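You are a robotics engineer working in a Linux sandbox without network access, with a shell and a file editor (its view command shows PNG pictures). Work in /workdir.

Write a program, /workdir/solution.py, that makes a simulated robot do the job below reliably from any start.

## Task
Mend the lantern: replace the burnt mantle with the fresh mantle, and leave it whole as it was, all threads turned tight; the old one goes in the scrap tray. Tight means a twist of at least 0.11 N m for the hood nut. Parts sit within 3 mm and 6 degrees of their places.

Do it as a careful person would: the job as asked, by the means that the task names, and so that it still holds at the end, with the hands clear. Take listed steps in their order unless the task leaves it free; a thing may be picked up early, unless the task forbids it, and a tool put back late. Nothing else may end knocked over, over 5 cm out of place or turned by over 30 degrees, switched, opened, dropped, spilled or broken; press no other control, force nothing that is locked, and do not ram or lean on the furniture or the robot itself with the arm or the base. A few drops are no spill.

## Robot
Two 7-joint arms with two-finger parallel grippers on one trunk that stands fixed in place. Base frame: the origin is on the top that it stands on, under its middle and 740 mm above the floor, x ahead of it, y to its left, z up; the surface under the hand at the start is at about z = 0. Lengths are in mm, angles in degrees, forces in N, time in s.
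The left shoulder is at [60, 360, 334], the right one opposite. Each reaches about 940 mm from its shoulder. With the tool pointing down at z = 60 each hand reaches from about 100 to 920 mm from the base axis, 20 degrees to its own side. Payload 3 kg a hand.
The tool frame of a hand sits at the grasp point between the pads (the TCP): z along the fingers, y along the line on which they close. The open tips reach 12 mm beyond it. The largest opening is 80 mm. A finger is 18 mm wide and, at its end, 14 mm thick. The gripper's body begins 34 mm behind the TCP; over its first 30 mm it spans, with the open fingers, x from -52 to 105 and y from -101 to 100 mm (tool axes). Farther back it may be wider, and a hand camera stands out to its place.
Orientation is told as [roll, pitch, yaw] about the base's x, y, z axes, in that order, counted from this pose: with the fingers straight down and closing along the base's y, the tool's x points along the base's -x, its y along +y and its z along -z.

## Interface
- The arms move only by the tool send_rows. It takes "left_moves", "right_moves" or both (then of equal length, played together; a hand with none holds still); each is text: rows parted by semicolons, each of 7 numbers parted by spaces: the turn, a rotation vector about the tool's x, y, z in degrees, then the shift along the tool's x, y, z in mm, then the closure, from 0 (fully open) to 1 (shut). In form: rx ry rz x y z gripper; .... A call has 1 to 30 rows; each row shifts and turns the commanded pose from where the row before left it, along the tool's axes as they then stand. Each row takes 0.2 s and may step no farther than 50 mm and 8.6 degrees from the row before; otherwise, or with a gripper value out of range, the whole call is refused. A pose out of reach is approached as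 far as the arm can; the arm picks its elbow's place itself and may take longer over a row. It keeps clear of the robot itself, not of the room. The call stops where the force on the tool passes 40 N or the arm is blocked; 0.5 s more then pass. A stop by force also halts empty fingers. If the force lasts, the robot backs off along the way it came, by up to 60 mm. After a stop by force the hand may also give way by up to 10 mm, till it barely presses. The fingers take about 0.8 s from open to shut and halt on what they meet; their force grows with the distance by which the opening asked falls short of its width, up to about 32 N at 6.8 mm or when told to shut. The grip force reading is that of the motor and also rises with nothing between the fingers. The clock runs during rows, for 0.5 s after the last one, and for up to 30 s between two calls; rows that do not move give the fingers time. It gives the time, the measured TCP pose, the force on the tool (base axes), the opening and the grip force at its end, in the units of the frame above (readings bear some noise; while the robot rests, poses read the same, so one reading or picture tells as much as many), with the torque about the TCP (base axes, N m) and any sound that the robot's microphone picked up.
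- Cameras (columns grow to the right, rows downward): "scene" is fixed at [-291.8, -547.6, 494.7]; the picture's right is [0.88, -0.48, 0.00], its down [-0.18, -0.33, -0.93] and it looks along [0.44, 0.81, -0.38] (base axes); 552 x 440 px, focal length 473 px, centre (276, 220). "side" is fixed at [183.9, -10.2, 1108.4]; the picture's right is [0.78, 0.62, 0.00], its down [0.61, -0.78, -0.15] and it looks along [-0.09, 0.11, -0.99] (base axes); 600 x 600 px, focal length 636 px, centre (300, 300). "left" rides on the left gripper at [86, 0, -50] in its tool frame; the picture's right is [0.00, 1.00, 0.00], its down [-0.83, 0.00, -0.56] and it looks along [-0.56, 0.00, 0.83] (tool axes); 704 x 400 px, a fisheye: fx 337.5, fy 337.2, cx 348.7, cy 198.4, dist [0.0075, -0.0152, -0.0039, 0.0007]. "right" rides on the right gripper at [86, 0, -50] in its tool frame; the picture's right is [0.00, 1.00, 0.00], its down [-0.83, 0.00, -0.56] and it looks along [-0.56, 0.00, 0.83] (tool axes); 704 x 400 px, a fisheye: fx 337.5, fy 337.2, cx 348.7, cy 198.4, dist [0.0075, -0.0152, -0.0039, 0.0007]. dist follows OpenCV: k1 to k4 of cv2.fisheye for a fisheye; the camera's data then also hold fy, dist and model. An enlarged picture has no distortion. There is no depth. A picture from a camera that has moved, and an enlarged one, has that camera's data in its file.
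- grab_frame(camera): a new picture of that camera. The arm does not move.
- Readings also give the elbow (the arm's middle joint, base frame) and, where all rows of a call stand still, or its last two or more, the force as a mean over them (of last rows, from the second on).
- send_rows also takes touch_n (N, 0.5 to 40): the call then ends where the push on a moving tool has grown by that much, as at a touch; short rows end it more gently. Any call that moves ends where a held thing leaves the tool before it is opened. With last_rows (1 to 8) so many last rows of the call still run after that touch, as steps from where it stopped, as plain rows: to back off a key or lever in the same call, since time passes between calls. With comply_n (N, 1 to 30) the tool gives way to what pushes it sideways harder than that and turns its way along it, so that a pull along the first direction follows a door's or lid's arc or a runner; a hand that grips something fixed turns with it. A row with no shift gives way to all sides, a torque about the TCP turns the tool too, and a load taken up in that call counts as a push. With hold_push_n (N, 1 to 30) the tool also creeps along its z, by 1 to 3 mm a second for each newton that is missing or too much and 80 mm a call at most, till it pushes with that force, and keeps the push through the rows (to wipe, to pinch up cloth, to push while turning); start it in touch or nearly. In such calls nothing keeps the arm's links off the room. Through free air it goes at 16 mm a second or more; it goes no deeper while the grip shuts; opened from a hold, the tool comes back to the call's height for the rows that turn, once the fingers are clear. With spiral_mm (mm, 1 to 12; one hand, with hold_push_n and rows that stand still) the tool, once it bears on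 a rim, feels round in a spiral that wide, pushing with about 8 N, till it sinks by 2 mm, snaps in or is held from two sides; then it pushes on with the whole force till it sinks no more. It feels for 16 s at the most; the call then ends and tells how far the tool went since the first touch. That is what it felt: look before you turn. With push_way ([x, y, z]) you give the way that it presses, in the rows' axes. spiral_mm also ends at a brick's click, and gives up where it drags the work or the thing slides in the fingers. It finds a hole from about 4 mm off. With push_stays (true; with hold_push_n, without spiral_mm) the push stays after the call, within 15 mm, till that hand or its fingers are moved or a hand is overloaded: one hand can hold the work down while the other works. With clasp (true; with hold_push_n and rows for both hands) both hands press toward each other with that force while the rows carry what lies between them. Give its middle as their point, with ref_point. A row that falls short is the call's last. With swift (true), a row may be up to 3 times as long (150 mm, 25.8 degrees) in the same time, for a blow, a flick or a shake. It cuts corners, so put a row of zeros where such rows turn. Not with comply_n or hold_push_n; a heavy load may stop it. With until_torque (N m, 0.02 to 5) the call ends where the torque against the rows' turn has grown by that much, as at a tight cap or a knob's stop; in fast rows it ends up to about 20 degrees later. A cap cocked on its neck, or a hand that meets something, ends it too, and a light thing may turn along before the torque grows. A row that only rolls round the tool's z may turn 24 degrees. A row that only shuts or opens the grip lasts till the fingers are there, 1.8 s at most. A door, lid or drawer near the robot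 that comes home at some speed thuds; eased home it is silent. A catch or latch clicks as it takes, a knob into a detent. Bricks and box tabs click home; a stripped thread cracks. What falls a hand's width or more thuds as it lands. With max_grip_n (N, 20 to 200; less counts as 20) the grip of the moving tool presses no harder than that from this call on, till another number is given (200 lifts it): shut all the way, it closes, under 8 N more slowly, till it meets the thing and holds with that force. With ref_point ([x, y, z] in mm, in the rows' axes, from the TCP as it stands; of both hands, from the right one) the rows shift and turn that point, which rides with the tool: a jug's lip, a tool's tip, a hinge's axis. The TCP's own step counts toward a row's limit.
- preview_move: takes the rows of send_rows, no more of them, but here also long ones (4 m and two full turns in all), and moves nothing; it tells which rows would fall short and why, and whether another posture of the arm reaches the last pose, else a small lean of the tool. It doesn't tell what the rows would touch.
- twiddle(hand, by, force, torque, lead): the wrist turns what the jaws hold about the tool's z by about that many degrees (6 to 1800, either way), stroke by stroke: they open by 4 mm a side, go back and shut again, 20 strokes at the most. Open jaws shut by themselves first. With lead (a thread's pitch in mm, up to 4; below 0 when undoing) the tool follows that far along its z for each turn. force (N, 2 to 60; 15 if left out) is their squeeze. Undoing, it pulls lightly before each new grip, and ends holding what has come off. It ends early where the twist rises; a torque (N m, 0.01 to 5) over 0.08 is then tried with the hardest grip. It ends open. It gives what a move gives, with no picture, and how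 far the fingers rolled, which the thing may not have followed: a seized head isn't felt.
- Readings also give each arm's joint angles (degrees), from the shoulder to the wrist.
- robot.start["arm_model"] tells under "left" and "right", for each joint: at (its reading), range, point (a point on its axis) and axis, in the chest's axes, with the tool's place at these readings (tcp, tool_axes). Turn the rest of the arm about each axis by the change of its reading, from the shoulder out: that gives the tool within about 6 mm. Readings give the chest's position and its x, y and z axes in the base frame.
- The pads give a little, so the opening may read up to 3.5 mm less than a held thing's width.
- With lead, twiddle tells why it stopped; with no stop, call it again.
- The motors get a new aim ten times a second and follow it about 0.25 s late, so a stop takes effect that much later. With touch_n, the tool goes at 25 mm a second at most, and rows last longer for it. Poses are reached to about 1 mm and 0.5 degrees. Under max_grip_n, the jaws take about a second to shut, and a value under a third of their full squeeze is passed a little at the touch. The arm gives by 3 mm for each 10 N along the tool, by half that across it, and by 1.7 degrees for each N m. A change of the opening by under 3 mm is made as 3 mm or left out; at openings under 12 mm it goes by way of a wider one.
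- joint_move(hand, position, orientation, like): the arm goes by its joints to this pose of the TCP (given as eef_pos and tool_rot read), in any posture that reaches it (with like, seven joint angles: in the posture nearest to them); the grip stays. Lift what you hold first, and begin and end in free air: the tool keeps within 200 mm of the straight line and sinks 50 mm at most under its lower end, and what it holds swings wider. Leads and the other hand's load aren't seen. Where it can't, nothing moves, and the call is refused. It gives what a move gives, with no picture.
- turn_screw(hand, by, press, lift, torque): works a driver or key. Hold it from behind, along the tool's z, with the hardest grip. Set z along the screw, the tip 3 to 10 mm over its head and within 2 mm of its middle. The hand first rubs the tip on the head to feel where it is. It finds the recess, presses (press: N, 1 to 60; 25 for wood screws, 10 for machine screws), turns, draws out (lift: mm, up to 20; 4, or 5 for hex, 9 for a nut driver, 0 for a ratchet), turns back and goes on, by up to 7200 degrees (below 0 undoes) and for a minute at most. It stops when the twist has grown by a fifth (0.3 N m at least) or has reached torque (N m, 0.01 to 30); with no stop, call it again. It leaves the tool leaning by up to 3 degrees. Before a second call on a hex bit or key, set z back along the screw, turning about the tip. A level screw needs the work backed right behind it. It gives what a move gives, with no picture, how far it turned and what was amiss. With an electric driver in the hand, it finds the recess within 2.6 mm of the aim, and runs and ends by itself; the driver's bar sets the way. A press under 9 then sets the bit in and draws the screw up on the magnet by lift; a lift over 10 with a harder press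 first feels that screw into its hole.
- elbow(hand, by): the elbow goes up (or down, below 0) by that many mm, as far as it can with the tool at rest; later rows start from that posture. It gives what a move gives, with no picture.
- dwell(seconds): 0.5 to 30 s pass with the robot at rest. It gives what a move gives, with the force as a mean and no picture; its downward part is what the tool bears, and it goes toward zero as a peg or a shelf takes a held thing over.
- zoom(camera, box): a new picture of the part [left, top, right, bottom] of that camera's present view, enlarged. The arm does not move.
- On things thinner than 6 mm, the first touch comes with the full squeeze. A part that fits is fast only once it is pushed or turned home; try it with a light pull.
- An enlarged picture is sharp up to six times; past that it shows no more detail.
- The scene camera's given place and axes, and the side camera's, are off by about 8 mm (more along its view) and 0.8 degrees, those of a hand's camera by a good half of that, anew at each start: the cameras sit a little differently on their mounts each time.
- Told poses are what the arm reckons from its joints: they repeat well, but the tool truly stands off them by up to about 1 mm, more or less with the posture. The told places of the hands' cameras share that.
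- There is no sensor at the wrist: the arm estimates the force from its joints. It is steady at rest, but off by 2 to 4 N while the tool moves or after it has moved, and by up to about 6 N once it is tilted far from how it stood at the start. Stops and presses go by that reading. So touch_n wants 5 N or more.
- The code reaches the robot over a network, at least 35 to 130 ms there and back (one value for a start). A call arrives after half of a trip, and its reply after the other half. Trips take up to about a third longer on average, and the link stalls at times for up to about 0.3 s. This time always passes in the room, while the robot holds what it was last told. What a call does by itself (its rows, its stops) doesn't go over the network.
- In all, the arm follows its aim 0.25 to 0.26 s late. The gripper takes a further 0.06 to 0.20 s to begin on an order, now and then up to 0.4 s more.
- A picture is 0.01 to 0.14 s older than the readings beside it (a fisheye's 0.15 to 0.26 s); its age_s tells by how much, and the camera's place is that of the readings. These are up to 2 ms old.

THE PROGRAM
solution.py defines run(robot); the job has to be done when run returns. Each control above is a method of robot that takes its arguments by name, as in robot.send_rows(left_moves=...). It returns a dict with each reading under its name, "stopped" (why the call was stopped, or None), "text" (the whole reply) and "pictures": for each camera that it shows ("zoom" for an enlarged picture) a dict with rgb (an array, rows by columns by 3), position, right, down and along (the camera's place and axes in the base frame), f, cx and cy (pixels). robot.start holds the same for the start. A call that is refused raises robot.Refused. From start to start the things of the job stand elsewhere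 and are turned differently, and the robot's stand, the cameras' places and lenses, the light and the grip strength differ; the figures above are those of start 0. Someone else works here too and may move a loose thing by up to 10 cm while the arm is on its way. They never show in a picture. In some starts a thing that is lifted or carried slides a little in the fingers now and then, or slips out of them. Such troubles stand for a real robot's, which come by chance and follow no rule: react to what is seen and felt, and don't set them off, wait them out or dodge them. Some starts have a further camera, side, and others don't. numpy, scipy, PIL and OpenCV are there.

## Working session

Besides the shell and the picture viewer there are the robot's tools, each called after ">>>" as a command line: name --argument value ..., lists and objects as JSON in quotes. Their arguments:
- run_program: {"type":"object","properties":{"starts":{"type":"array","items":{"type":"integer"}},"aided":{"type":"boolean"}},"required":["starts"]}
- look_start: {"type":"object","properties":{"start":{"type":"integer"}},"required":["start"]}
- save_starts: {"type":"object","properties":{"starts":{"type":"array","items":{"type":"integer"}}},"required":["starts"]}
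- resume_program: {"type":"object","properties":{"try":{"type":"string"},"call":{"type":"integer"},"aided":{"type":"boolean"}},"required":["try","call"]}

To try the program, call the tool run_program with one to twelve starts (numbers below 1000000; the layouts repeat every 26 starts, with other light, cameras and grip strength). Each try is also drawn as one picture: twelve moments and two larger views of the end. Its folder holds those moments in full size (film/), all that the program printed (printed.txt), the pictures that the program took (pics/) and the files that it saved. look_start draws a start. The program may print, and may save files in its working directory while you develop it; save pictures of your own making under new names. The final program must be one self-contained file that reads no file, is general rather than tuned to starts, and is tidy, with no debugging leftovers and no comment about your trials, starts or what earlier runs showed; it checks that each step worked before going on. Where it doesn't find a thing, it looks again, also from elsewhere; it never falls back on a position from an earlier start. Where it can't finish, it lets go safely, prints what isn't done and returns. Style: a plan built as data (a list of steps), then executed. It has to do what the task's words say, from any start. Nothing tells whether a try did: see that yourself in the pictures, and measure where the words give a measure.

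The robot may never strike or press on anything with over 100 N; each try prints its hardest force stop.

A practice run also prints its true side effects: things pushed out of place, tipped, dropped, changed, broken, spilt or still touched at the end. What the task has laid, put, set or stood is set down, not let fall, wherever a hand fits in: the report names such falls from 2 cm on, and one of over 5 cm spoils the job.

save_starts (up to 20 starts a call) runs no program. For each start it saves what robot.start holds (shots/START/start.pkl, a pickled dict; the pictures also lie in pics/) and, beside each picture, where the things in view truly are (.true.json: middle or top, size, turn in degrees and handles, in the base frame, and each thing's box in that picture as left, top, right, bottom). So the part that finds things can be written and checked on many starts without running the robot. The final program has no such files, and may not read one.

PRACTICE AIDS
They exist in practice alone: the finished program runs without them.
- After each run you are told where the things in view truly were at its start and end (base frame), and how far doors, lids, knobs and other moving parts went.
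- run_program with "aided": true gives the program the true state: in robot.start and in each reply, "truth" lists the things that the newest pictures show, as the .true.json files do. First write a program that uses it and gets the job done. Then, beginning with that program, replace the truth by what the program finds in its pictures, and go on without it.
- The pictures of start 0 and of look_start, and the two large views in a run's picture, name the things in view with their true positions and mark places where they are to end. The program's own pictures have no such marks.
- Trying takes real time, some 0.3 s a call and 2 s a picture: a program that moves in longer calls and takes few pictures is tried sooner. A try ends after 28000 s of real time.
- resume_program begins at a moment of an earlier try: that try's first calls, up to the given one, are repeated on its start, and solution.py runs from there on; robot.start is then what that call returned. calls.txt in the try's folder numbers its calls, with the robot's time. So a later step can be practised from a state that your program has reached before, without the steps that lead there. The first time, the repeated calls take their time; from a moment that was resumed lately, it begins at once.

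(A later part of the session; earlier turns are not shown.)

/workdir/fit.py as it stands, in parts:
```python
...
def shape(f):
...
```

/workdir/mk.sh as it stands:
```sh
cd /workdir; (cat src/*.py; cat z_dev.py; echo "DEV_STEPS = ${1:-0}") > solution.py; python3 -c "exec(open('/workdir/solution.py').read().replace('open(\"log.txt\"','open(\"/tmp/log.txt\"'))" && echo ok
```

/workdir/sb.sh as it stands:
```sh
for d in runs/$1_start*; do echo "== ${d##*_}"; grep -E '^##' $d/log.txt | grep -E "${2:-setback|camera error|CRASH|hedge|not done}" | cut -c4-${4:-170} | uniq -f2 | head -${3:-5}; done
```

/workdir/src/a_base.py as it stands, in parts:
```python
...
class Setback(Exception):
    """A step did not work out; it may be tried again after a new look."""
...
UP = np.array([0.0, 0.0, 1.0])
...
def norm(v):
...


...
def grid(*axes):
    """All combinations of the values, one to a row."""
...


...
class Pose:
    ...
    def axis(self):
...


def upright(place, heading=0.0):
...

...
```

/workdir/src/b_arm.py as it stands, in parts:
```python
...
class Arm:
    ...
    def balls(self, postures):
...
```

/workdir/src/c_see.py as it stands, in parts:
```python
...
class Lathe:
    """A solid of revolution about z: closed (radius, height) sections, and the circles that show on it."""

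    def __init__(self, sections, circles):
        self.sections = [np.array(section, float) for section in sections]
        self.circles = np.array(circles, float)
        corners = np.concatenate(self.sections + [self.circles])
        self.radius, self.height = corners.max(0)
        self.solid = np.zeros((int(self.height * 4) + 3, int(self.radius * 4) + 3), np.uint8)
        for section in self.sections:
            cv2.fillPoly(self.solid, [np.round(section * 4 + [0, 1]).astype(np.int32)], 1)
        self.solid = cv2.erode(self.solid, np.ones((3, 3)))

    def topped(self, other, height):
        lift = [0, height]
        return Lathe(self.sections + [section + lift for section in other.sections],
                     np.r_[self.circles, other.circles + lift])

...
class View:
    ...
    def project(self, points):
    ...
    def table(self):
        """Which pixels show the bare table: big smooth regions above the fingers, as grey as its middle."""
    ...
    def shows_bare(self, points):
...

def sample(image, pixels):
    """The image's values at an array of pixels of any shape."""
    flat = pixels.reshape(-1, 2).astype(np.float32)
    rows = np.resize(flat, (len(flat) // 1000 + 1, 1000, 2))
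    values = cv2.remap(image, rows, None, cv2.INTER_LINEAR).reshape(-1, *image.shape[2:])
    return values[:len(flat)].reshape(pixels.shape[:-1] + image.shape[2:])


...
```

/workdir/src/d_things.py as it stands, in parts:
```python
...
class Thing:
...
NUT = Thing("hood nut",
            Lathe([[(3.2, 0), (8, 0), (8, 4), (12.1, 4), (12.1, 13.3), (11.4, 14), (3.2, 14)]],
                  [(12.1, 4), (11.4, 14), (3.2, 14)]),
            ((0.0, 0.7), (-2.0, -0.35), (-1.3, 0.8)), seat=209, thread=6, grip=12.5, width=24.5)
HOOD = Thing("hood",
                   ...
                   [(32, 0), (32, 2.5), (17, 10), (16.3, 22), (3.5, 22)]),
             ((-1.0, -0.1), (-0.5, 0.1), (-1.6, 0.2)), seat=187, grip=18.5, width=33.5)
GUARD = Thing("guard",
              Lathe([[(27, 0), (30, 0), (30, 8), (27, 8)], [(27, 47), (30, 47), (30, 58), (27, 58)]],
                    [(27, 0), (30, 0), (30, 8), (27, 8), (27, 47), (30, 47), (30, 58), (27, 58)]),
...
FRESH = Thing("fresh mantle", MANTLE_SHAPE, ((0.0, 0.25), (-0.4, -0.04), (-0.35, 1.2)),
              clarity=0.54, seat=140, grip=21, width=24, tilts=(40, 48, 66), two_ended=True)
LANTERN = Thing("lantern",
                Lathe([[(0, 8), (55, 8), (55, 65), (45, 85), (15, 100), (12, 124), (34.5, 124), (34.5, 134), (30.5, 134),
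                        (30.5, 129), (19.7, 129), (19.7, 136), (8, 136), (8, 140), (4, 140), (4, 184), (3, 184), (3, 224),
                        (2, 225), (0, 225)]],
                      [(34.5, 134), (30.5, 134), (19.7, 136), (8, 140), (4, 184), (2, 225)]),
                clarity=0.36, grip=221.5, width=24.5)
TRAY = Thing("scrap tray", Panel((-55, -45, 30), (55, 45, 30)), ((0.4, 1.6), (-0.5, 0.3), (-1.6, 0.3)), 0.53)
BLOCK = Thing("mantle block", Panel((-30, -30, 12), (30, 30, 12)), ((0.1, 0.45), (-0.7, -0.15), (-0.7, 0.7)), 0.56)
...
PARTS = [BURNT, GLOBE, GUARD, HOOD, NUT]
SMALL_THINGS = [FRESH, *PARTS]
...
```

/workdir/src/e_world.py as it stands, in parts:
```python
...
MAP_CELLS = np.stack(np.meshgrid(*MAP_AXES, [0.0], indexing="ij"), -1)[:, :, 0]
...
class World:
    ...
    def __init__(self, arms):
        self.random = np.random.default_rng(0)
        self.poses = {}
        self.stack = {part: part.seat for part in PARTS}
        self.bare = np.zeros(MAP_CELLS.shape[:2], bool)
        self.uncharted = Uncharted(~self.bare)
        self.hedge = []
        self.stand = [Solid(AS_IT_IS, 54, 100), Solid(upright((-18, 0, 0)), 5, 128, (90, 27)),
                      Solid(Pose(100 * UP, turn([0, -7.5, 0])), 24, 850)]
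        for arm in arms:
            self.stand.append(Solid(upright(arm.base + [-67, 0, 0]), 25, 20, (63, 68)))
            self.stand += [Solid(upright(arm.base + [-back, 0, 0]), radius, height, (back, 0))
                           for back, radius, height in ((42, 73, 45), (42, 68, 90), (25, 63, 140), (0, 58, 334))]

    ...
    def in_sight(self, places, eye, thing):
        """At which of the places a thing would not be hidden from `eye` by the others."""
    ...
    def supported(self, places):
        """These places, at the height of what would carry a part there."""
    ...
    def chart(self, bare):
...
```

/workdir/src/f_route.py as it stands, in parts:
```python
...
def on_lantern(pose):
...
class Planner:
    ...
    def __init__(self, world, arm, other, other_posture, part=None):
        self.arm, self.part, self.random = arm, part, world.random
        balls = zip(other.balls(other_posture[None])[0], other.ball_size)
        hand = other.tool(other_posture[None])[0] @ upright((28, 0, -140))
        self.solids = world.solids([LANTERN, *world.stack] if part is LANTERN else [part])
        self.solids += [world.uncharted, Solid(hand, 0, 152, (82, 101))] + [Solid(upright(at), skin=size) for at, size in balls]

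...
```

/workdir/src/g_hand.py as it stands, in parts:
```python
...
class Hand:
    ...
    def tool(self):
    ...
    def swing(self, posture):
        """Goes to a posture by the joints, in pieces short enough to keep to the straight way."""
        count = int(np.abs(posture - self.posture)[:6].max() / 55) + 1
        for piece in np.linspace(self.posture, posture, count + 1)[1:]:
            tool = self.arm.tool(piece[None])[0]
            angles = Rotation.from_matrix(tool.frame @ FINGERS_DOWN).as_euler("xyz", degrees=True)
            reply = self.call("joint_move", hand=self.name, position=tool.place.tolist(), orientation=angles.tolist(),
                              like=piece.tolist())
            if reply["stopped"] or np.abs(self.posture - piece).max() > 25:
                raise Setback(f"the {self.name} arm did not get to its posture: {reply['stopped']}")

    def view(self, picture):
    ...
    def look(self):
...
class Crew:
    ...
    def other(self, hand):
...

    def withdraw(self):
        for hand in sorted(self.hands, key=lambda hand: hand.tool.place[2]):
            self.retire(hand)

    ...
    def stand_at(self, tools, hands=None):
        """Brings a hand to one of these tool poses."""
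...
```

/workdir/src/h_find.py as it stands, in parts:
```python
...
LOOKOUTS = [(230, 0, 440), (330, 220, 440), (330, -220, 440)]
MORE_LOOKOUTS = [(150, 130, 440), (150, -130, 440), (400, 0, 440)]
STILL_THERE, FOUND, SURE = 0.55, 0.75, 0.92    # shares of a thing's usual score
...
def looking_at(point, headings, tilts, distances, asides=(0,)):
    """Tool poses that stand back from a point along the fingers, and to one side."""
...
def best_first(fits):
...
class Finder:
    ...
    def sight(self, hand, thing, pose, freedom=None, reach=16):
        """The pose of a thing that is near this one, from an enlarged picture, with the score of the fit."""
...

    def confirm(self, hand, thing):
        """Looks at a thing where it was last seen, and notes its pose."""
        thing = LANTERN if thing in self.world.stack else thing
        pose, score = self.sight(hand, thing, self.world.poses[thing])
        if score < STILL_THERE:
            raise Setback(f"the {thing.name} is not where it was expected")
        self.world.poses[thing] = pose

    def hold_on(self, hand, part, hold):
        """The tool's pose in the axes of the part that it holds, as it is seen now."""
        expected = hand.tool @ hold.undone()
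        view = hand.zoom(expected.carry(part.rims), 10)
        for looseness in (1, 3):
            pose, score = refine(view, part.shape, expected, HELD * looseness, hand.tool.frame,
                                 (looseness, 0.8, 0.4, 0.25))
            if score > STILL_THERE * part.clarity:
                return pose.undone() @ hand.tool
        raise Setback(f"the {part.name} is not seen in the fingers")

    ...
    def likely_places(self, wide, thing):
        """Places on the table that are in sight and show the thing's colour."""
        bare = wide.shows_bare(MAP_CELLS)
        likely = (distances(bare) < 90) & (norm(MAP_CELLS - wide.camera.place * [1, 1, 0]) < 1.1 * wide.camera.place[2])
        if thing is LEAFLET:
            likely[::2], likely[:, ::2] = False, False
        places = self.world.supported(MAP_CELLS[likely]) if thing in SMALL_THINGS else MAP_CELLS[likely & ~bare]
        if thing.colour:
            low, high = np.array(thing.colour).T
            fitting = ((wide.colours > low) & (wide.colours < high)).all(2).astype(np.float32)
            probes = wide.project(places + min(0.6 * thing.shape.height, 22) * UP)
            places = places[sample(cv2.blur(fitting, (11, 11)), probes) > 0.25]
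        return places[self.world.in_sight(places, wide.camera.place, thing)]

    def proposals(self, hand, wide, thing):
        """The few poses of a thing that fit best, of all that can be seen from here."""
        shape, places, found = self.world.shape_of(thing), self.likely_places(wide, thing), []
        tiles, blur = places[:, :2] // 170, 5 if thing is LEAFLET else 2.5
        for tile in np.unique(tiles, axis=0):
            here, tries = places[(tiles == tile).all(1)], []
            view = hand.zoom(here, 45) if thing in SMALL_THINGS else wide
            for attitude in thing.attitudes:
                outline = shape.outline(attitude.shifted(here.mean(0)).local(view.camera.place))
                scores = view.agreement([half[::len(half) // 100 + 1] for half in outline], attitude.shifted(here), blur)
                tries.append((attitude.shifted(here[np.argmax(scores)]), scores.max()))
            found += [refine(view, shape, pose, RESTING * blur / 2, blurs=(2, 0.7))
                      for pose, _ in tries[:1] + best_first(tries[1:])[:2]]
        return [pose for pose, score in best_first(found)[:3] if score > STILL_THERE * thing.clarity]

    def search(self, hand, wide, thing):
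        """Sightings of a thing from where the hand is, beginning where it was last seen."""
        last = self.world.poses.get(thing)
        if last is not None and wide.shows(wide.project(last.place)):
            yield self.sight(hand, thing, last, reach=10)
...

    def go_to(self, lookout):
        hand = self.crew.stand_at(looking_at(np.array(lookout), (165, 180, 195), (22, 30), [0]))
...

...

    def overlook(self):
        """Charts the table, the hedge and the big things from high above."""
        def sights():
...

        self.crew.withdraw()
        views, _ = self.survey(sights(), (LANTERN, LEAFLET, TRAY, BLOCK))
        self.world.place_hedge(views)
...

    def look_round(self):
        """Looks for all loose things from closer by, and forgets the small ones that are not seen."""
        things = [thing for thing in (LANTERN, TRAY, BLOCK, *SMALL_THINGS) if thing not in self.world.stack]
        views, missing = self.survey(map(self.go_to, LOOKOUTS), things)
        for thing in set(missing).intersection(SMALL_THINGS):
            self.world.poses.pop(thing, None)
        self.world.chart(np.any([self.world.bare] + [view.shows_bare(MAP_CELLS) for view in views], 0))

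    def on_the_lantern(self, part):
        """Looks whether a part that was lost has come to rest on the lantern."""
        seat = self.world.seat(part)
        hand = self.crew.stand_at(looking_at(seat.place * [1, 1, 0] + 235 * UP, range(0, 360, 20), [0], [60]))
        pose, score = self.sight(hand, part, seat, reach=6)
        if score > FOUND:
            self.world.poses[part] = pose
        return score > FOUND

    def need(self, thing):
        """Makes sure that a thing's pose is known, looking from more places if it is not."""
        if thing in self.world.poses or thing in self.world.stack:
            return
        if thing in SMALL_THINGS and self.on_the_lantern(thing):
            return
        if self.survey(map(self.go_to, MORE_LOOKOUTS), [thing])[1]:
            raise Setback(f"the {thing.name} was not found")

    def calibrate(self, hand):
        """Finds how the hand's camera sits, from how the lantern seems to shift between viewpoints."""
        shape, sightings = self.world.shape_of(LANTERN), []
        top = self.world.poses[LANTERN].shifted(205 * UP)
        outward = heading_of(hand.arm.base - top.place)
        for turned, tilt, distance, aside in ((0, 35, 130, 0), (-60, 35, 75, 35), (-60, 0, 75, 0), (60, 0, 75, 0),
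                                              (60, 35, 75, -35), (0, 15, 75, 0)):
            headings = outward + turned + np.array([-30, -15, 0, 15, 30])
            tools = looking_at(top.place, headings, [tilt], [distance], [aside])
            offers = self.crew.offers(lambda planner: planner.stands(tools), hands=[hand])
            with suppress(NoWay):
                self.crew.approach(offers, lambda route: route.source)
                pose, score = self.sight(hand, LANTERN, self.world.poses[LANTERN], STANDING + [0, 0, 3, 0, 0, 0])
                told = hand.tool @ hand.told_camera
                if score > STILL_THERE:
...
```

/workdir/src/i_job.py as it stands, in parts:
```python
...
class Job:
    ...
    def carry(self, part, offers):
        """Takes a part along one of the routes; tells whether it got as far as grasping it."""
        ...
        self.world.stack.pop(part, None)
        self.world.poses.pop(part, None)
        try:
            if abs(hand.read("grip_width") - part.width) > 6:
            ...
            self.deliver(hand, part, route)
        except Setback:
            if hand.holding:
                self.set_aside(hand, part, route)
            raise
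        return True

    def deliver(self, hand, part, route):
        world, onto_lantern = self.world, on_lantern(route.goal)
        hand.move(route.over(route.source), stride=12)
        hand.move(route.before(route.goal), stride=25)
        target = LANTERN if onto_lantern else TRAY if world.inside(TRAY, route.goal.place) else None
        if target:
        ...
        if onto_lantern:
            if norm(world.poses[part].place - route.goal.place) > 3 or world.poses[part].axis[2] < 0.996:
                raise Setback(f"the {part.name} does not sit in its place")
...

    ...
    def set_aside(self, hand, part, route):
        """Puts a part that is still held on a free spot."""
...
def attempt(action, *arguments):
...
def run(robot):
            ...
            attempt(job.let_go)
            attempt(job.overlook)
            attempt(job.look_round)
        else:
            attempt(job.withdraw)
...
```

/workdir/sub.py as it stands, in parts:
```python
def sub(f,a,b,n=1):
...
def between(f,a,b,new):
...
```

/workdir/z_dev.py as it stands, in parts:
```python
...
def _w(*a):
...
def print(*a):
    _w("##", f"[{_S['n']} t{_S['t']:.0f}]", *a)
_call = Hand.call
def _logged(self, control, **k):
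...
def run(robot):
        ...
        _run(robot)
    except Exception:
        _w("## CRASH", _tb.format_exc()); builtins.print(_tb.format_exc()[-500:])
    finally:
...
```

```bash
cd /workdir && cat > e.py <<'EOF'
from sub import *
# shapes
sub('d_things.py','''[(12.1, 4), (11.4, 14), (3.2, 14)]),''','''[(12.5, 4.3), (12.5, 13.2), (11.7, 14), (3.35, 14)]),''')
sub('d_things.py','''(8, 4), (12.1, 4), (12.1, 13.3), (11.4, 14), (3.2, 14)]]''','''(8, 4), (12.4, 4), (12.4, 13.2), (11.7, 14), (3.2, 14)]]''')
between('d_things.py','''              Lathe([[(27, 0), (30, 0), (30, 8)''','''BURNT =''','''              Lathe([[(26.5, foot), (30, foot), (30, foot + 8.3), (29.3, foot + 9), (26.5, foot + 9)] for foot in (0, 49)],
                    [(26.5, 0), (30, 0), (29.3, 9), (26.5, 9), (30, 49), (30, 57), (29.3, 58), (26.5, 58)]),
              ((-0.15, 0.3), (-0.4, 0.2), (-1.6, 1.0)), 0.55, seat=129, grip=51, width=59.5, tilts=(40,))
GLOBE = Thing("globe",
              Lathe([[(20.5, 0), (24, 0), (24, 55), (20.5, 55)]],
                    [(20.5, 0), (24, 0), (20.5, 55), (23.3, 55), (24, 54.3)], clear=True),
              ((-0.07, 0.07), (-0.08, 0.1), (-0.35, 0.35)), 0.42, seat=129, grip=46, width=47.5, tilts=(42,), two_ended=True)
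''')
sub('d_things.py','''(-1.3, 0.8)), seat=209''','''(-1.3, 0.8)), 0.6, seat=209''')
sub('d_things.py','''(-1.6, 0.2)), seat=187''','''(-1.6, 0.2)), 0.48, seat=187''')
sub('c_see.py','''def __init__(self, sections, circles):''','''def __init__(self, sections, circles, clear=False):''')
sub('c_see.py','''        for section in self.sections:
            cv2.fillPoly''','''        for section in () if clear else self.sections:
            cv2.fillPoly''')
sub('c_see.py','''        return Lathe(self.sections + [section + lift for section in other.sections],''','''        return Lathe(self.sections + [section + lift for section in other.sections if other.solid.any()],''')
sub('c_see.py','''

def sample(image''','''
    def coloured(self, spans):
        """Which pixels have a colour within these spans."""
        low, high = np.array(spans).T
        return ((self.colours > low) & (self.colours < high)).all(2).astype(np.float32)


def sample(image''')
# posture check
sub('g_hand.py','''            if reply["stopped"] or np.abs(self.posture - piece).max() > 25:
''','''            asked, reached = self.arm.balls(np.array([piece, self.posture]))[:, self.arm.ball_link > 2]
            if reply["stopped"] or norm(reached - asked).max() > 40:
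''')
sub('f_route.py','skin=size)','skin=size + 15)')
# world
sub('e_world.py','''        self.stack = {part: part.seat for part in PARTS}
''','''        self.stack = {part: part.seat for part in PARTS}
        self.lost = set()         # things that are not, or may not be, where `poses` has them
        self.refuted = []         # (thing, place) where a close look showed no such thing
''')
between('h_find.py','''    def confirm(self''','''    def hold_on''','''    def confirm(self, hand, thing):
        """Looks at a thing where it was last seen, and notes its pose."""
        world = self.world
        thing = LANTERN if thing in world.stack else thing
        pose, score = self.sight(hand, thing, world.poses[thing])
        if score < STILL_THERE:
            world.lost.add(thing)
            world.refuted.append((thing, world.poses[thing].place))
            raise Setback(f"the {thing.name} is not where it was expected")
        world.poses[thing] = pose

''')
between('h_find.py','''        if thing.colour:
            low''','''    def proposals''','''        if thing.colour:
            probes = wide.project(places + min(0.6 * thing.shape.height, 22) * UP)
            places = places[sample(cv2.blur(wide.coloured(thing.colour), (11, 11)), probes) > 0.25]
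        return places[self.world.in_sight(places, wide.camera.place, thing)]

    def credit(self, wide, thing, pose):
        """How far a sighting is to be believed, going by its colour and by earlier close looks there."""
        credit = 0.8 ** sum(other is thing and norm(place - pose.place) < 15 for other, place in self.world.refuted)
        if thing in SMALL_THINGS:
            body = pose.carry(0.7 * thing.rims + 0.15 * thing.shape.height * UP)
            credit *= min(1, 0.3 + sample(wide.coloured(thing.colour), wide.project(body)).mean())
        return credit

''')
sub('h_find.py','''        return [pose for pose, score in best_first(found)[:3] if''','''        found = [(pose, score * self.credit(wide, thing, pose)) for pose, score in found]
        return [pose for pose, score in best_first(found)[:3] if''')
between('h_find.py','''    def go_to(self''','''    def overlook''','''    def lookouts(self, places):
        """Brings a hand to each of the places that it can get to; gives the hand and its picture."""
        for place in places:
            with suppress(NoWay):
                hand = self.crew.stand_at(looking_at(np.array(place), (165, 180, 195), (22, 30), [0]))
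                yield hand, hand.look()

    def survey(self, sights, things, thorough=True):
        """Looks for things through (hand, wide picture) pairs; gives the pictures."""
        views, best = [], dict.fromkeys(things, FOUND)
        for hand, wide in sights:
            views.append(wide)
            for thing in things:
                for pose, score in self.search(hand, wide, thing) if best[thing] < SURE else ():
                    score *= self.credit(wide, thing, pose)
                    if score > best[thing]:
                        self.world.poses[thing], best[thing] = pose, score
                        self.world.lost.discard(thing)
                    if score > SURE:
                        break
            if not thorough and min(best.values()) > SURE:
                break
        return views

''')
sub('h_find.py','views, _ = self.survey(sights()','views = self.survey(sights()')
between('h_find.py','''    def look_round''','''    def calibrate''','''    def look_round(self):
        """Looks at the table and the things beside the lantern from closer by."""
        views = self.survey(self.lookouts(LOOKOUTS), (TRAY, BLOCK, FRESH))
        self.world.chart(np.any([self.world.bare] + [view.shows_bare(MAP_CELLS) for view in views], 0))

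    def look_on_lantern(self, part):
        """Looks whether a lost part has come to rest on the lantern."""
        seat = self.world.seat(part)
        hand = self.crew.stand_at(looking_at(seat.place * [1, 1, 0] + 235 * UP, range(0, 360, 20), [20], [60]))
        pose, score = self.sight(hand, part, seat, reach=6)
        if score > FOUND:
            self.world.poses[part] = pose
            self.world.lost.discard(part)

    def look_near(self, place, height):
        """Brings a hand to where its camera looks down on a place; gives the hand and its picture."""
        with suppress(NoWay):
            hand = self.crew.stand_at(looking_at(place * [1, 1, 0] + height * UP, range(0, 360, 20), (20, 34), [0]))
            yield hand, hand.look()

    def need(self, thing):
        """Makes sure that a thing's pose is known: looks where it last was, then all over the table."""
        world = self.world

        def missing():
            return thing not in world.stack and (thing in world.lost or thing not in world.poses)

        last = world.poses.get(thing)
        if missing() and last is not None:
            if thing in SMALL_THINGS and norm((last.place - world.poses[LANTERN].place)[:2]) < 45:
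                self.look_on_lantern(thing)
            if missing():
                self.survey(self.look_near(last.place, 440 if thing is LANTERN else 270), [thing])
        for places in (LOOKOUTS, MORE_LOOKOUTS):
            if missing():
                self.survey(self.lookouts(places), [thing], thorough=False)
        if missing():
            raise Setback(f"the {thing.name} was not found")

''')
sub('h_find.py','[(150, 130, 440), (150, -130, 440), (400, 0, 440)]','grid((150, 380), (0, 220, -220), [300]).tolist() + [(350, 450, 300), (350, -450, 300)]')
sub('h_find.py','''        if last is not None and wide.shows''','''        if last is not None and not on_lantern(last) and wide.shows''')
# job
sub('i_job.py','''        self.world.poses.pop(part, None)
        try:''','''        self.world.poses.pop(part, None)
        try:''')
between('i_job.py','''        except Setback:
            if hand.holding:''','''    def deliver''','''        except Setback:
            if hand.holding:
                self.set_aside(hand, part, route)
            raise
        finally:
            if part not in self.world.stack and part not in self.world.poses:
                self.world.poses[part] = upright(self.world.supported(hand.tool.place))
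                self.world.lost.add(part)
        return True

''')
sub('i_job.py','''route.goal.place) > 3 or world.poses[part].axis[2] < 0.996''','''route.goal.place) > 5.5 or world.poses[part].axis[2] < 0.992''')
sub('i_job.py','''    def withdraw(self):''','''    def find_lost(self):
        for thing in (LANTERN, TRAY, *SMALL_THINGS):
            if thing in self.world.lost:
                self.finder.need(thing)

    def withdraw(self):''')
sub('i_job.py','''            attempt(job.overlook)
            attempt(job.look_round)
''','''            attempt(job.find_lost)
''')
sub('/workdir/z_dev.py','''    _w("##", f"[{_S['n']} t{_S['t']:.0f}]", *a)
''','''    _w("##", f"[{_S['n']} t{_S['t']:.0f} r{(_time.time()-_T0)/60:.0f}]", *a)
    if "setback" in str(a[0]):
        _S["sb"] = _S.get("sb", 0) + 1
        if _S["sb"] >= DEV_SETBACKS: raise _Quit
class _Quit(Exception): pass
_T0 = _time.time()
''')
sub('/workdir/z_dev.py','''    except Exception:
''','''    except _Quit: pass
    except Exception:
''')
sub('/workdir/mk.sh','''"DEV_STEPS = ${1:-0}")''','''"DEV_STEPS = ${1:-0}; DEV_SETBACKS = ${2:-99}")''')
sub('/workdir/sb.sh','uniq -f2','uniq -f3')
EOF
python3 e.py && ./mk.sh 0 2; cat t14.py | head -30; ls t*.py | xargs grep -l "seats" 
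```

```text
ok
from t11 import *
import time
for s in (30,31,34,38,40,43,44,45):
    F=frame(s%26); V=[View(p,told_pose(p)) for p in map(load,pics(f'runs/024_start{s}'))]; out=[]
    for sel in (V,V[2::3]):
        w=World([]); t=time.time(); w.place_hedge(sel); h=w.hedge[0].pose
        out.append('%.0f %.0f  %.1fs'%(w.hedge[0].gaps(F.place+300*UP),heading_of(F.frame.T@h.frame[:,0]),time.time()-t))
    print(s,out)
```

>>> run_program --starts '[0,1,2,3,4,5,6,7,8,9,10,11]' --aided true

```text
start 0: the program ran to its end; ended at 593 s after 379 calls; force stops 0; side effects: lan base was pushed out of place; picture: runs/028_start0/film.png
truly, at the start (base frame, mm): fresh mantle middle [82.0, 239.0, 19.0], turned 140.0 degrees; lantern globe middle [190.0, 50.0, 157.0], turned -90.0 degrees; globe guard middle [190.0, 50.0, 158.0], turned -90.0 degrees; lantern hood middle [190.0, 50.0, 198.0], turned -90.0 degrees; hood nut middle [190.0, 50.0, 216.0], turned -90.0 degrees; burnt mantle middle [190.0, 50.0, 159.0], turned -90.0 degrees; scrap tray inside top [176.0, -145.0, 4.0], turned -67.0 degrees; leaflet middle [403.0, 430.0, 133.0], turned -77.0 degrees
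truly, at the end (base frame, mm): fresh mantle middle [82.0, 239.0, 19.0], turned 140.0 degrees; globe guard middle [440.0, 120.0, 29.0], turned -62.0 degrees; lantern hood middle [259.0, 151.0, 11.0], turned -92.0 degrees; hood nut middle [349.0, 89.0, 7.0], turned 35.0 degrees; burnt mantle middle [176.0, -148.0, 23.0], turned -137.0 degrees; scrap tray inside top [176.0, -145.0, 4.0], turned -67.0 degrees; mantle block middle [180.0, 250.0, 13.0], turned -90.0 degrees; scrap tray middle [176.0, -145.0, 15.0], turned -67.0 degrees; leaflet middle [403.0, 430.0, 133.0], turned -77.0 degrees; lantern base middle [400.0, -96.0, 113.0], turned -92.0 degrees
setbacks 2 ## [379 t593 r16]   setback: neither arm finds a clear way

start 1: the program ran to its end; ended at 740 s after 498 calls; force stops 0; side effects: none; picture: runs/028_start1/film.png
truly, at the start (base frame, mm): fresh mantle middle [223.0, 303.0, 19.0], turned 158.0 degrees; lantern globe middle [190.0, 50.0, 157.0], turned -90.0 degrees; globe guard middle [190.0, 50.0, 158.0], turned -90.0 degrees; lantern hood middle [190.0, 50.0, 198.0], turned -90.0 degrees; hood nut middle [190.0, 50.0, 216.0], turned -90.0 degrees; burnt mantle middle [190.0, 50.0, 159.0], turned -90.0 degrees; scrap tray inside top [241.0, -202.0, 4.0], turned -79.0 degrees; leaflet middle [556.0, 349.0, 133.0], turned -79.0 degrees
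truly, at the end (base frame, mm): fresh mantle middle [230.0, 359.0, 19.0], turned 163.0 degrees; lantern globe middle [318.0, 179.0, 28.0], turned -91.0 degrees; globe guard middle [409.0, -90.0, 29.0], turned -59.0 degrees; lantern hood middle [409.0, 91.0, 11.0], turned -59.0 degrees; hood nut middle [378.0, -1.0, 7.0], turned -136.0 degrees; scrap tray inside top [241.0, -202.0, 4.0], turned -79.0 degrees; mantle block middle [180.0, 250.0, 13.0], turned -90.0 degrees; leaflet middle [556.0, 349.0, 133.0], turned -79.0 degrees; lantern base middle [211.0, 53.0, 113.0], turned -92.0 degrees
setbacks 2 ## [498 t740 r20]   setback: the fresh mantle does not go down to its place

start 2: the program ran to its end; ended at 174 s after 121 calls; force stops 0; side effects: none; picture: runs/028_start2/film.png
truly, at the start (base frame, mm): fresh mantle middle [205.0, 295.0, 12.0], turned -25.0 degrees; lantern globe middle [190.0, 150.0, 157.0], turned -90.0 degrees; globe guard middle [190.0, 150.0, 158.0], turned -90.0 degrees; lantern hood middle [190.0, 150.0, 198.0], turned -90.0 degrees; hood nut middle [190.0, 150.0, 216.0], turned -90.0 degrees; burnt mantle middle [190.0, 150.0, 159.0], turned -90.0 degrees; scrap tray inside top [182.0, -43.0, 4.0], turned -96.0 degrees; leaflet middle [473.0, 413.0, 133.0], turned -105.0 degrees; mantle block middle [224.0, 347.0, 13.0], turned -114.0 degrees
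truly, at the end (base frame, mm): fresh mantle middle [205.0, 295.0, 12.0], turned -25.0 degrees; lantern globe middle [157.0, 117.0, 157.0], turned -90.0 degrees; globe guard middle [157.0, 117.0, 158.0], turned -90.0 degrees; lantern hood middle [157.0, 117.0, 198.0], turned -90.0 degrees; hood nut middle [157.0, 117.0, 216.0], turned -90.0 degrees; burnt mantle middle [157.0, 117.0, 159.0], turned -90.0 degrees; scrap tray inside top [182.0, -43.0, 4.0], turned -96.0 degrees; lantern base middle [176.0, 117.0, 113.0], turned -90.0 degrees; scrap tray middle [182.0, -43.0, 15.0], turned -96.0 degrees; mantle block middle [224.0, 347.0, 13.0], turned -114.0 degrees
setbacks 2 ## [121 t174 r6]   setback: there is no room to move the lantern

start 3: the program ran to its end; ended at 510 s after 346 calls; force stops 0; side effects: none; picture: runs/028_start3/film.png
truly, at the start (base frame, mm): fresh mantle middle [233.0, 333.0, 19.0], turned -22.0 degrees; lantern globe middle [190.0, 50.0, 157.0], turned -90.0 degrees; globe guard middle [190.0, 50.0, 158.0], turned -90.0 degrees; lantern hood middle [190.0, 50.0, 198.0], turned -90.0 degrees; hood nut middle [190.0, 50.0, 216.0], turned -90.0 degrees; burnt mantle middle [190.0, 50.0, 159.0], turned -90.0 degrees; scrap tray inside top [75.0, -184.0, 4.0], turned -102.0 degrees; leaflet middle [494.0, 376.0, 133.0], turned -98.0 degrees
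truly, at the end (base frame, mm): fresh mantle middle [233.0, 333.0, 19.0], turned -22.0 degrees; lantern globe middle [442.0, -60.0, 28.0], turned -26.0 degrees; globe guard middle [321.0, -152.0, 29.0], turned -59.0 degrees; lantern hood middle [411.0, 58.0, 11.0], turned -116.0 degrees; hood nut middle [350.0, -61.0, 7.0], turned -125.0 degrees; burnt mantle middle [194.0, 55.0, 159.0], turned -88.0 degrees; scrap tray inside top [75.0, -184.0, 4.0], turned -102.0 degrees; lantern base middle [213.0, 56.0, 113.0], turned -86.0 degrees; scrap tray middle [75.0, -184.0, 15.0], turned -102.0 degrees; mantle block middle [180.0, 250.0, 13.0], turned -90.0 degrees
setbacks 2 ## [346 t510 r15]   setback: neither arm finds a clear way

start 4: the program ran to its end; ended at 52 s after 24 calls; force stops 0; side effects: none; picture: runs/028_start4/film.png
truly, at the start (base frame, mm): fresh mantle middle [124.0, 184.0, 19.0], turned 54.0 degrees; lantern globe middle [170.0, 113.0, 157.0], turned -135.0 degrees; globe guard middle [170.0, 113.0, 158.0], turned -135.0 degrees; lantern hood middle [170.0, 113.0, 198.0], turned -135.0 degrees; hood nut middle [170.0, 113.0, 216.0], turned -135.0 degrees; burnt mantle middle [170.0, 113.0, 159.0], turned -135.0 degrees; scrap tray inside top [93.0, -116.0, 4.0], turned -145.0 degrees; leaflet middle [549.0, 77.0, 133.0], turned -132.0 degrees
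truly, at the end (base frame, mm): fresh mantle middle [124.0, 184.0, 19.0], turned 54.0 degrees; lantern globe middle [170.0, 113.0, 157.0], turned -135.0 degrees; globe guard middle [170.0, 113.0, 158.0], turned -135.0 degrees; lantern hood middle [170.0, 113.0, 198.0], turned -135.0 degrees; hood nut middle [170.0, 113.0, 216.0], turned -135.0 degrees; scrap tray inside top [93.0, -116.0, 4.0], turned -145.0 degrees
setbacks 2 ## [24 t52 r2]   setback: the right arm finds no way to its rest

start 5: the program ran to its end; ended at 525 s after 375 calls; force stops 0; side effects: none; picture: runs/028_start5/film.png
truly, at the start (base frame, mm): fresh mantle middle [217.0, -249.0, 19.0], turned -59.0 degrees; lantern globe middle [160.0, -100.0, 157.0], turned 90.0 degrees; globe guard middle [160.0, -100.0, 158.0], turned 90.0 degrees; lantern hood middle [160.0, -100.0, 198.0], turned 90.0 degrees; hood nut middle [160.0, -100.0, 216.0], turned 90.0 degrees; burnt mantle middle [160.0, -100.0, 159.0], turned 90.0 degrees; scrap tray inside top [164.0, 156.0, 4.0], turned 64.0 degrees
truly, at the end (base frame, mm): fresh mantle middle [217.0, -249.0, 19.0], turned -59.0 degrees; lantern globe middle [160.0, -101.0, 157.0], turned 90.0 degrees; globe guard middle [159.0, -99.0, 158.0], turned 92.0 degrees; lantern hood middle [160.0, -100.0, 198.0], turned 77.0 degrees; hood nut middle [319.0, -29.0, 7.0], turned 172.0 degrees; burnt mantle middle [160.0, -100.0, 159.0], turned 90.0 degrees; scrap tray inside top [164.0, 156.0, 4.0], turned 64.0 degrees; mantle block middle [170.0, -300.0, 13.0], turned 90.0 degrees
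setbacks 2 ## [375 t524 r15]   setback: the hood was not found

start 6: the program ran to its end; ended at 609 s after 389 calls; force stops 0; side effects: none; picture: runs/028_start6/film.png
truly, at the start (base frame, mm): fresh mantle middle [223.0, 131.0, 19.0], turned 150.0 degrees; lantern globe middle [240.0, -150.0, 157.0], turned -90.0 degrees; globe guard middle [240.0, -150.0, 158.0], turned -90.0 degrees; lantern hood middle [240.0, -150.0, 198.0], turned -90.0 degrees; hood nut middle [240.0, -150.0, 216.0], turned -90.0 degrees; burnt mantle middle [240.0, -150.0, 159.0], turned -90.0 degrees; scrap tray inside top [242.0, -403.0, 4.0], turned -54.0 degrees; leaflet middle [559.0, 19.0, 133.0], turned -79.0 degrees; scrap tray middle [242.0, -403.0, 15.0], turned -54.0 degrees
truly, at the end (base frame, mm): fresh mantle middle [240.0, -152.0, 159.0], turned 152.0 degrees; lantern globe middle [500.0, -359.0, 28.0], turned -90.0 degrees; globe guard middle [350.0, 91.0, 29.0], turned -149.0 degrees; lantern hood middle [412.0, -298.0, 11.0], turned -120.0 degrees; hood nut middle [351.0, -28.0, 7.0], turned -6.0 degrees; burnt mantle middle [250.0, -397.0, 23.0], turned -58.0 degrees; scrap tray inside top [242.0, -404.0, 4.0], turned -54.0 degrees; lantern base middle [259.0, -152.0, 113.0], turned -90.0 degrees; mantle block middle [230.0, 50.0, 13.0], turned -90.0 degrees; scrap tray middle [242.0, -404.0, 15.0], turned -54.0 degrees; leaflet middle [559.0, 19.0, 133.0], turned -79.0 degrees
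setbacks 2 ## [389 t609 r16]   setback: the fresh mantle is not where it was expected

start 7: the program ran to its end; ended at 604 s after 390 calls; force stops 0; side effects: lan base was pushed out of place; picture: runs/028_start7/film.png
truly, at the start (base frame, mm): fresh mantle middle [90.0, 174.0, 19.0], turned -29.0 degrees; lantern globe middle [190.0, 150.0, 157.0], turned -90.0 degrees; globe guard middle [190.0, 150.0, 158.0], turned -90.0 degrees; lantern hood middle [190.0, 150.0, 198.0], turned -90.0 degrees; hood nut middle [190.0, 150.0, 216.0], turned -90.0 degrees; burnt mantle middle [190.0, 150.0, 159.0], turned -90.0 degrees; scrap tray inside top [207.0, -72.0, 4.0], turned -54.0 degrees; leaflet middle [458.0, 515.0, 133.0], turned -97.0 degrees
truly, at the end (base frame, mm): fresh mantle middle [307.0, 120.0, 159.0], turned -50.0 degrees; lantern globe middle [306.0, 121.0, 157.0], turned -55.0 degrees; globe guard middle [378.0, -240.0, 29.0], turned -89.0 degrees; lantern hood middle [438.0, -120.0, 11.0], turned -90.0 degrees; hood nut middle [409.0, -30.0, 7.0], turned 34.0 degrees; burnt mantle middle [217.0, -68.0, 23.0], turned -104.0 degrees; scrap tray inside top [207.0, -72.0, 4.0], turned -54.0 degrees; lantern base middle [326.0, 120.0, 113.0], turned -90.0 degrees; mantle block middle [180.0, 350.0, 13.0], turned -90.0 degrees; scrap tray middle [207.0, -72.0, 15.0], turned -54.0 degrees; leaflet middle [458.0, 515.0, 133.0], turned -97.0 degrees
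setbacks 2 ## [390 t604 r16]   setback: the globe does not sit in its place

start 8: the program ran to its end; ended at 120 s after 59 calls; force stops 0; side effects: none; picture: runs/028_start8/film.png
truly, at the start (base frame, mm): fresh mantle middle [199.0, -296.0, 31.0], turned -108.0 degrees; lantern globe middle [110.0, -150.0, 157.0], turned 90.0 degrees; globe guard middle [110.0, -150.0, 158.0], turned 90.0 degrees; lantern hood middle [110.0, -150.0, 198.0], turned 90.0 degrees; hood nut middle [110.0, -150.0, 216.0], turned 90.0 degrees; burnt mantle middle [110.0, -150.0, 159.0], turned 90.0 degrees; scrap tray inside top [171.0, 101.0, 4.0], turned 119.0 degrees
truly, at the end (base frame, mm): fresh mantle middle [199.0, -296.0, 31.0], turned -108.0 degrees; lantern globe middle [110.0, -150.0, 157.0], turned 90.0 degrees; globe guard middle [110.0, -150.0, 158.0], turned 90.0 degrees; lantern hood middle [110.0, -150.0, 198.0], turned 90.0 degrees; hood nut middle [110.0, -150.0, 216.0], turned 90.0 degrees; burnt mantle middle [110.0, -150.0, 159.0], turned 90.0 degrees; scrap tray inside top [171.0, 101.0, 4.0], turned 119.0 degrees; lantern base middle [91.0, -150.0, 113.0], turned 90.0 degrees; mantle block middle [181.0, -327.0, 13.0], turned 115.0 degrees; scrap tray middle [171.0, 101.0, 15.0], turned 119.0 degrees
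setbacks 2 ## [59 t120 r4]   setback: the lantern was not seen often enough

start 9: the program ran to its end; ended at 61 s after 28 calls; force stops 0; side effects: none; picture: runs/028_start9/film.png
truly, at the start (base frame, mm): fresh mantle middle [228.0, -469.0, 19.0], turned 72.0 degrees; lantern globe middle [160.0, -200.0, 157.0], turned 90.0 degrees; globe guard middle [160.0, -200.0, 158.0], turned 90.0 degrees; lantern hood middle [160.0, -200.0, 198.0], turned 90.0 degrees; hood nut middle [160.0, -200.0, 216.0], turned 90.0 degrees; burnt mantle middle [160.0, -200.0, 159.0], turned 90.0 degrees; scrap tray inside top [136.0, 2.0, 4.0], turned 88.0 degrees
truly, at the end (base frame, mm): fresh mantle middle [228.0, -469.0, 19.0], turned 72.0 degrees; lantern globe middle [160.0, -200.0, 157.0], turned 90.0 degrees; globe guard middle [160.0, -200.0, 158.0], turned 90.0 degrees; lantern hood middle [160.0, -200.0, 198.0], turned 90.0 degrees; hood nut middle [160.0, -200.0, 216.0], turned 90.0 degrees; burnt mantle middle [160.0, -200.0, 159.0], turned 90.0 degrees; scrap tray inside top [136.0, 2.0, 4.0], turned 88.0 degrees
setbacks 2 ## [28 t61 r3]   setback: the lantern was not seen often enough

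start 10: the program ran to its end; ended at 158 s after 97 calls; force stops 0; side effects: none; picture: runs/028_start10/film.png
truly, at the start (base frame, mm): fresh mantle middle [139.0, 139.0, 19.0], turned 123.0 degrees; lantern globe middle [190.0, -150.0, 157.0], turned -90.0 degrees; globe guard middle [190.0, -150.0, 158.0], turned -90.0 degrees; lantern hood middle [190.0, -150.0, 198.0], turned -90.0 degrees; hood nut middle [190.0, -150.0, 216.0], turned -90.0 degrees; burnt mantle middle [190.0, -150.0, 159.0], turned -90.0 degrees; scrap tray inside top [282.0, -407.0, 4.0], turned -58.0 degrees; leaflet middle [559.0, 97.0, 133.0], turned -93.0 degrees; scrap tray middle [282.0, -407.0, 15.0], turned -58.0 degrees
truly, at the end (base frame, mm): fresh mantle middle [139.0, 139.0, 19.0], turned 123.0 degrees; lantern globe middle [190.0, -150.0, 157.0], turned -90.0 degrees; globe guard middle [190.0, -150.0, 158.0], turned -90.0 degrees; lantern hood middle [190.0, -150.0, 198.0], turned -90.0 degrees; hood nut middle [190.0, -150.0, 216.0], turned -90.0 degrees; burnt mantle middle [190.0, -150.0, 159.0], turned -90.0 degrees; scrap tray inside top [282.0, -407.0, 4.0], turned -58.0 degrees; lantern base middle [209.0, -150.0, 113.0], turned -90.0 degrees
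setbacks 2 ## [97 t157 r5]   setback: neither arm finds a clear way

start 11: the program ran to its end; ended at 3 s after 4 calls; force stops 2, the hardest at 60 N; side effects: none; picture: runs/028_start11/film.png
truly, at the start (base frame, mm): fresh mantle middle [249.0, 262.0, 19.0], turned -177.0 degrees; lantern globe middle [190.0, 50.0, 157.0], turned -90.0 degrees; globe guard middle [190.0, 50.0, 158.0], turned -90.0 degrees; lantern hood middle [190.0, 50.0, 198.0], turned -90.0 degrees; hood nut middle [190.0, 50.0, 216.0], turned -90.0 degrees; burnt mantle middle [190.0, 50.0, 159.0], turned -90.0 degrees; scrap tray inside top [200.0, -231.0, 4.0], turned -65.0 degrees; leaflet middle [452.0, 374.0, 133.0], turned -98.0 degrees
truly, at the end (base frame, mm): fresh mantle middle [249.0, 262.0, 19.0], turned -177.0 degrees; lantern globe middle [190.0, 50.0, 157.0], turned -90.0 degrees; globe guard middle [190.0, 50.0, 158.0], turned -90.0 degrees; lantern hood middle [190.0, 50.0, 198.0], turned -90.0 degrees; hood nut middle [190.0, 50.0, 216.0], turned -90.0 degrees; burnt mantle middle [190.0, 50.0, 159.0], turned -90.0 degrees; scrap tray inside top [200.0, -231.0, 4.0], turned -65.0 degrees; leaflet middle [452.0, 374.0, 133.0], turned -98.0 degrees
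setbacks 2 ## [4 t3 r0]   setback: the right arm stopped: stopped in row 2 (right hand): the force on the tool passed its limit at 60 N (the readings are from af
```

```bash
cd /workdir; cat > sb2.sh <<'EOF'
for d in $(ls -d runs/$1_start* | sort -V); do echo "== ${d##*_}"; grep -E '^##' $d/log.txt | awk '/setback|CRASH|not done|is mended/{ if (p!="") print "    in:" p; p=""; print substr($0,4,'${2:-150}'); next} /^## \[/{sub(/^## \[[^]]*\]/,""); p=$0}'; done
EOF
chmod +x sb2.sh; ./sb2.sh 028
```

```text
== start0
    in: unscrew the nut
[238 t359 r11]   setback: the nut is not seen on the rod
    in: put on the fresh mantle
[379 t593 r16]   setback: neither arm finds a clear way
== start1
    in: unscrew the nut
[242 t356 r11]   setback: the nut is not seen on the rod
    in: put on the fresh mantle
[498 t740 r20]   setback: the fresh mantle does not go down to its place
== start2
    in: clear the way for the fresh mantle
[121 t174 r6]   setback: there is no room to move the lantern
[121 t174 r6]   setback: there is no room to move the lantern
== start3
    in: put the burnt mantle in the scrap tray
[333 t499 r15]   setback: neither arm finds a clear way
[346 t510 r15]   setback: neither arm finds a clear way
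== start4
    in: calibrate the left camera
[24 t52 r2]   setback: the right arm finds no way to its rest
[24 t52 r2]   setback: the right arm finds no way to its rest
== start5
    in: take off the hood
[294 t432 r12]   setback: the hood is not seen in the fingers
[375 t524 r15]   setback: the hood was not found
== start6
    in: put on the fresh mantle
[382 t600 r16]   setback: the fresh mantle is not where it was expected
[389 t609 r16]   setback: the fresh mantle is not where it was expected
== start7
    in: put on the globe
[351 t546 r14]   setback: the globe is not where it was expected
[390 t604 r16]   setback: the globe does not sit in its place
== start8
    in: calibrate the left camera
[47 t92 r4]   setback: the lantern was not seen often enough
[59 t120 r4]   setback: the lantern was not seen often enough
== start9
    in: calibrate the left camera
[28 t61 r3]   setback: the lantern was not seen often enough
[28 t61 r3]   setback: the lantern was not seen often enough
== start10
    in: unscrew the nut
[97 t157 r5]   setback: neither arm finds a clear way
[97 t157 r5]   setback: neither arm finds a clear way
== start11
    in: raise the arms
[2 t2 r0]   setback: the right arm stopped: stopped in row 2 (right hand): the force on the tool passed its limit at 52 N (the readings are from after
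[4 t3 r0]   setback: the right arm stopped: stopped in row 2 (right hand): the force on the tool passed its limit at 60 N (the readings are from after
```

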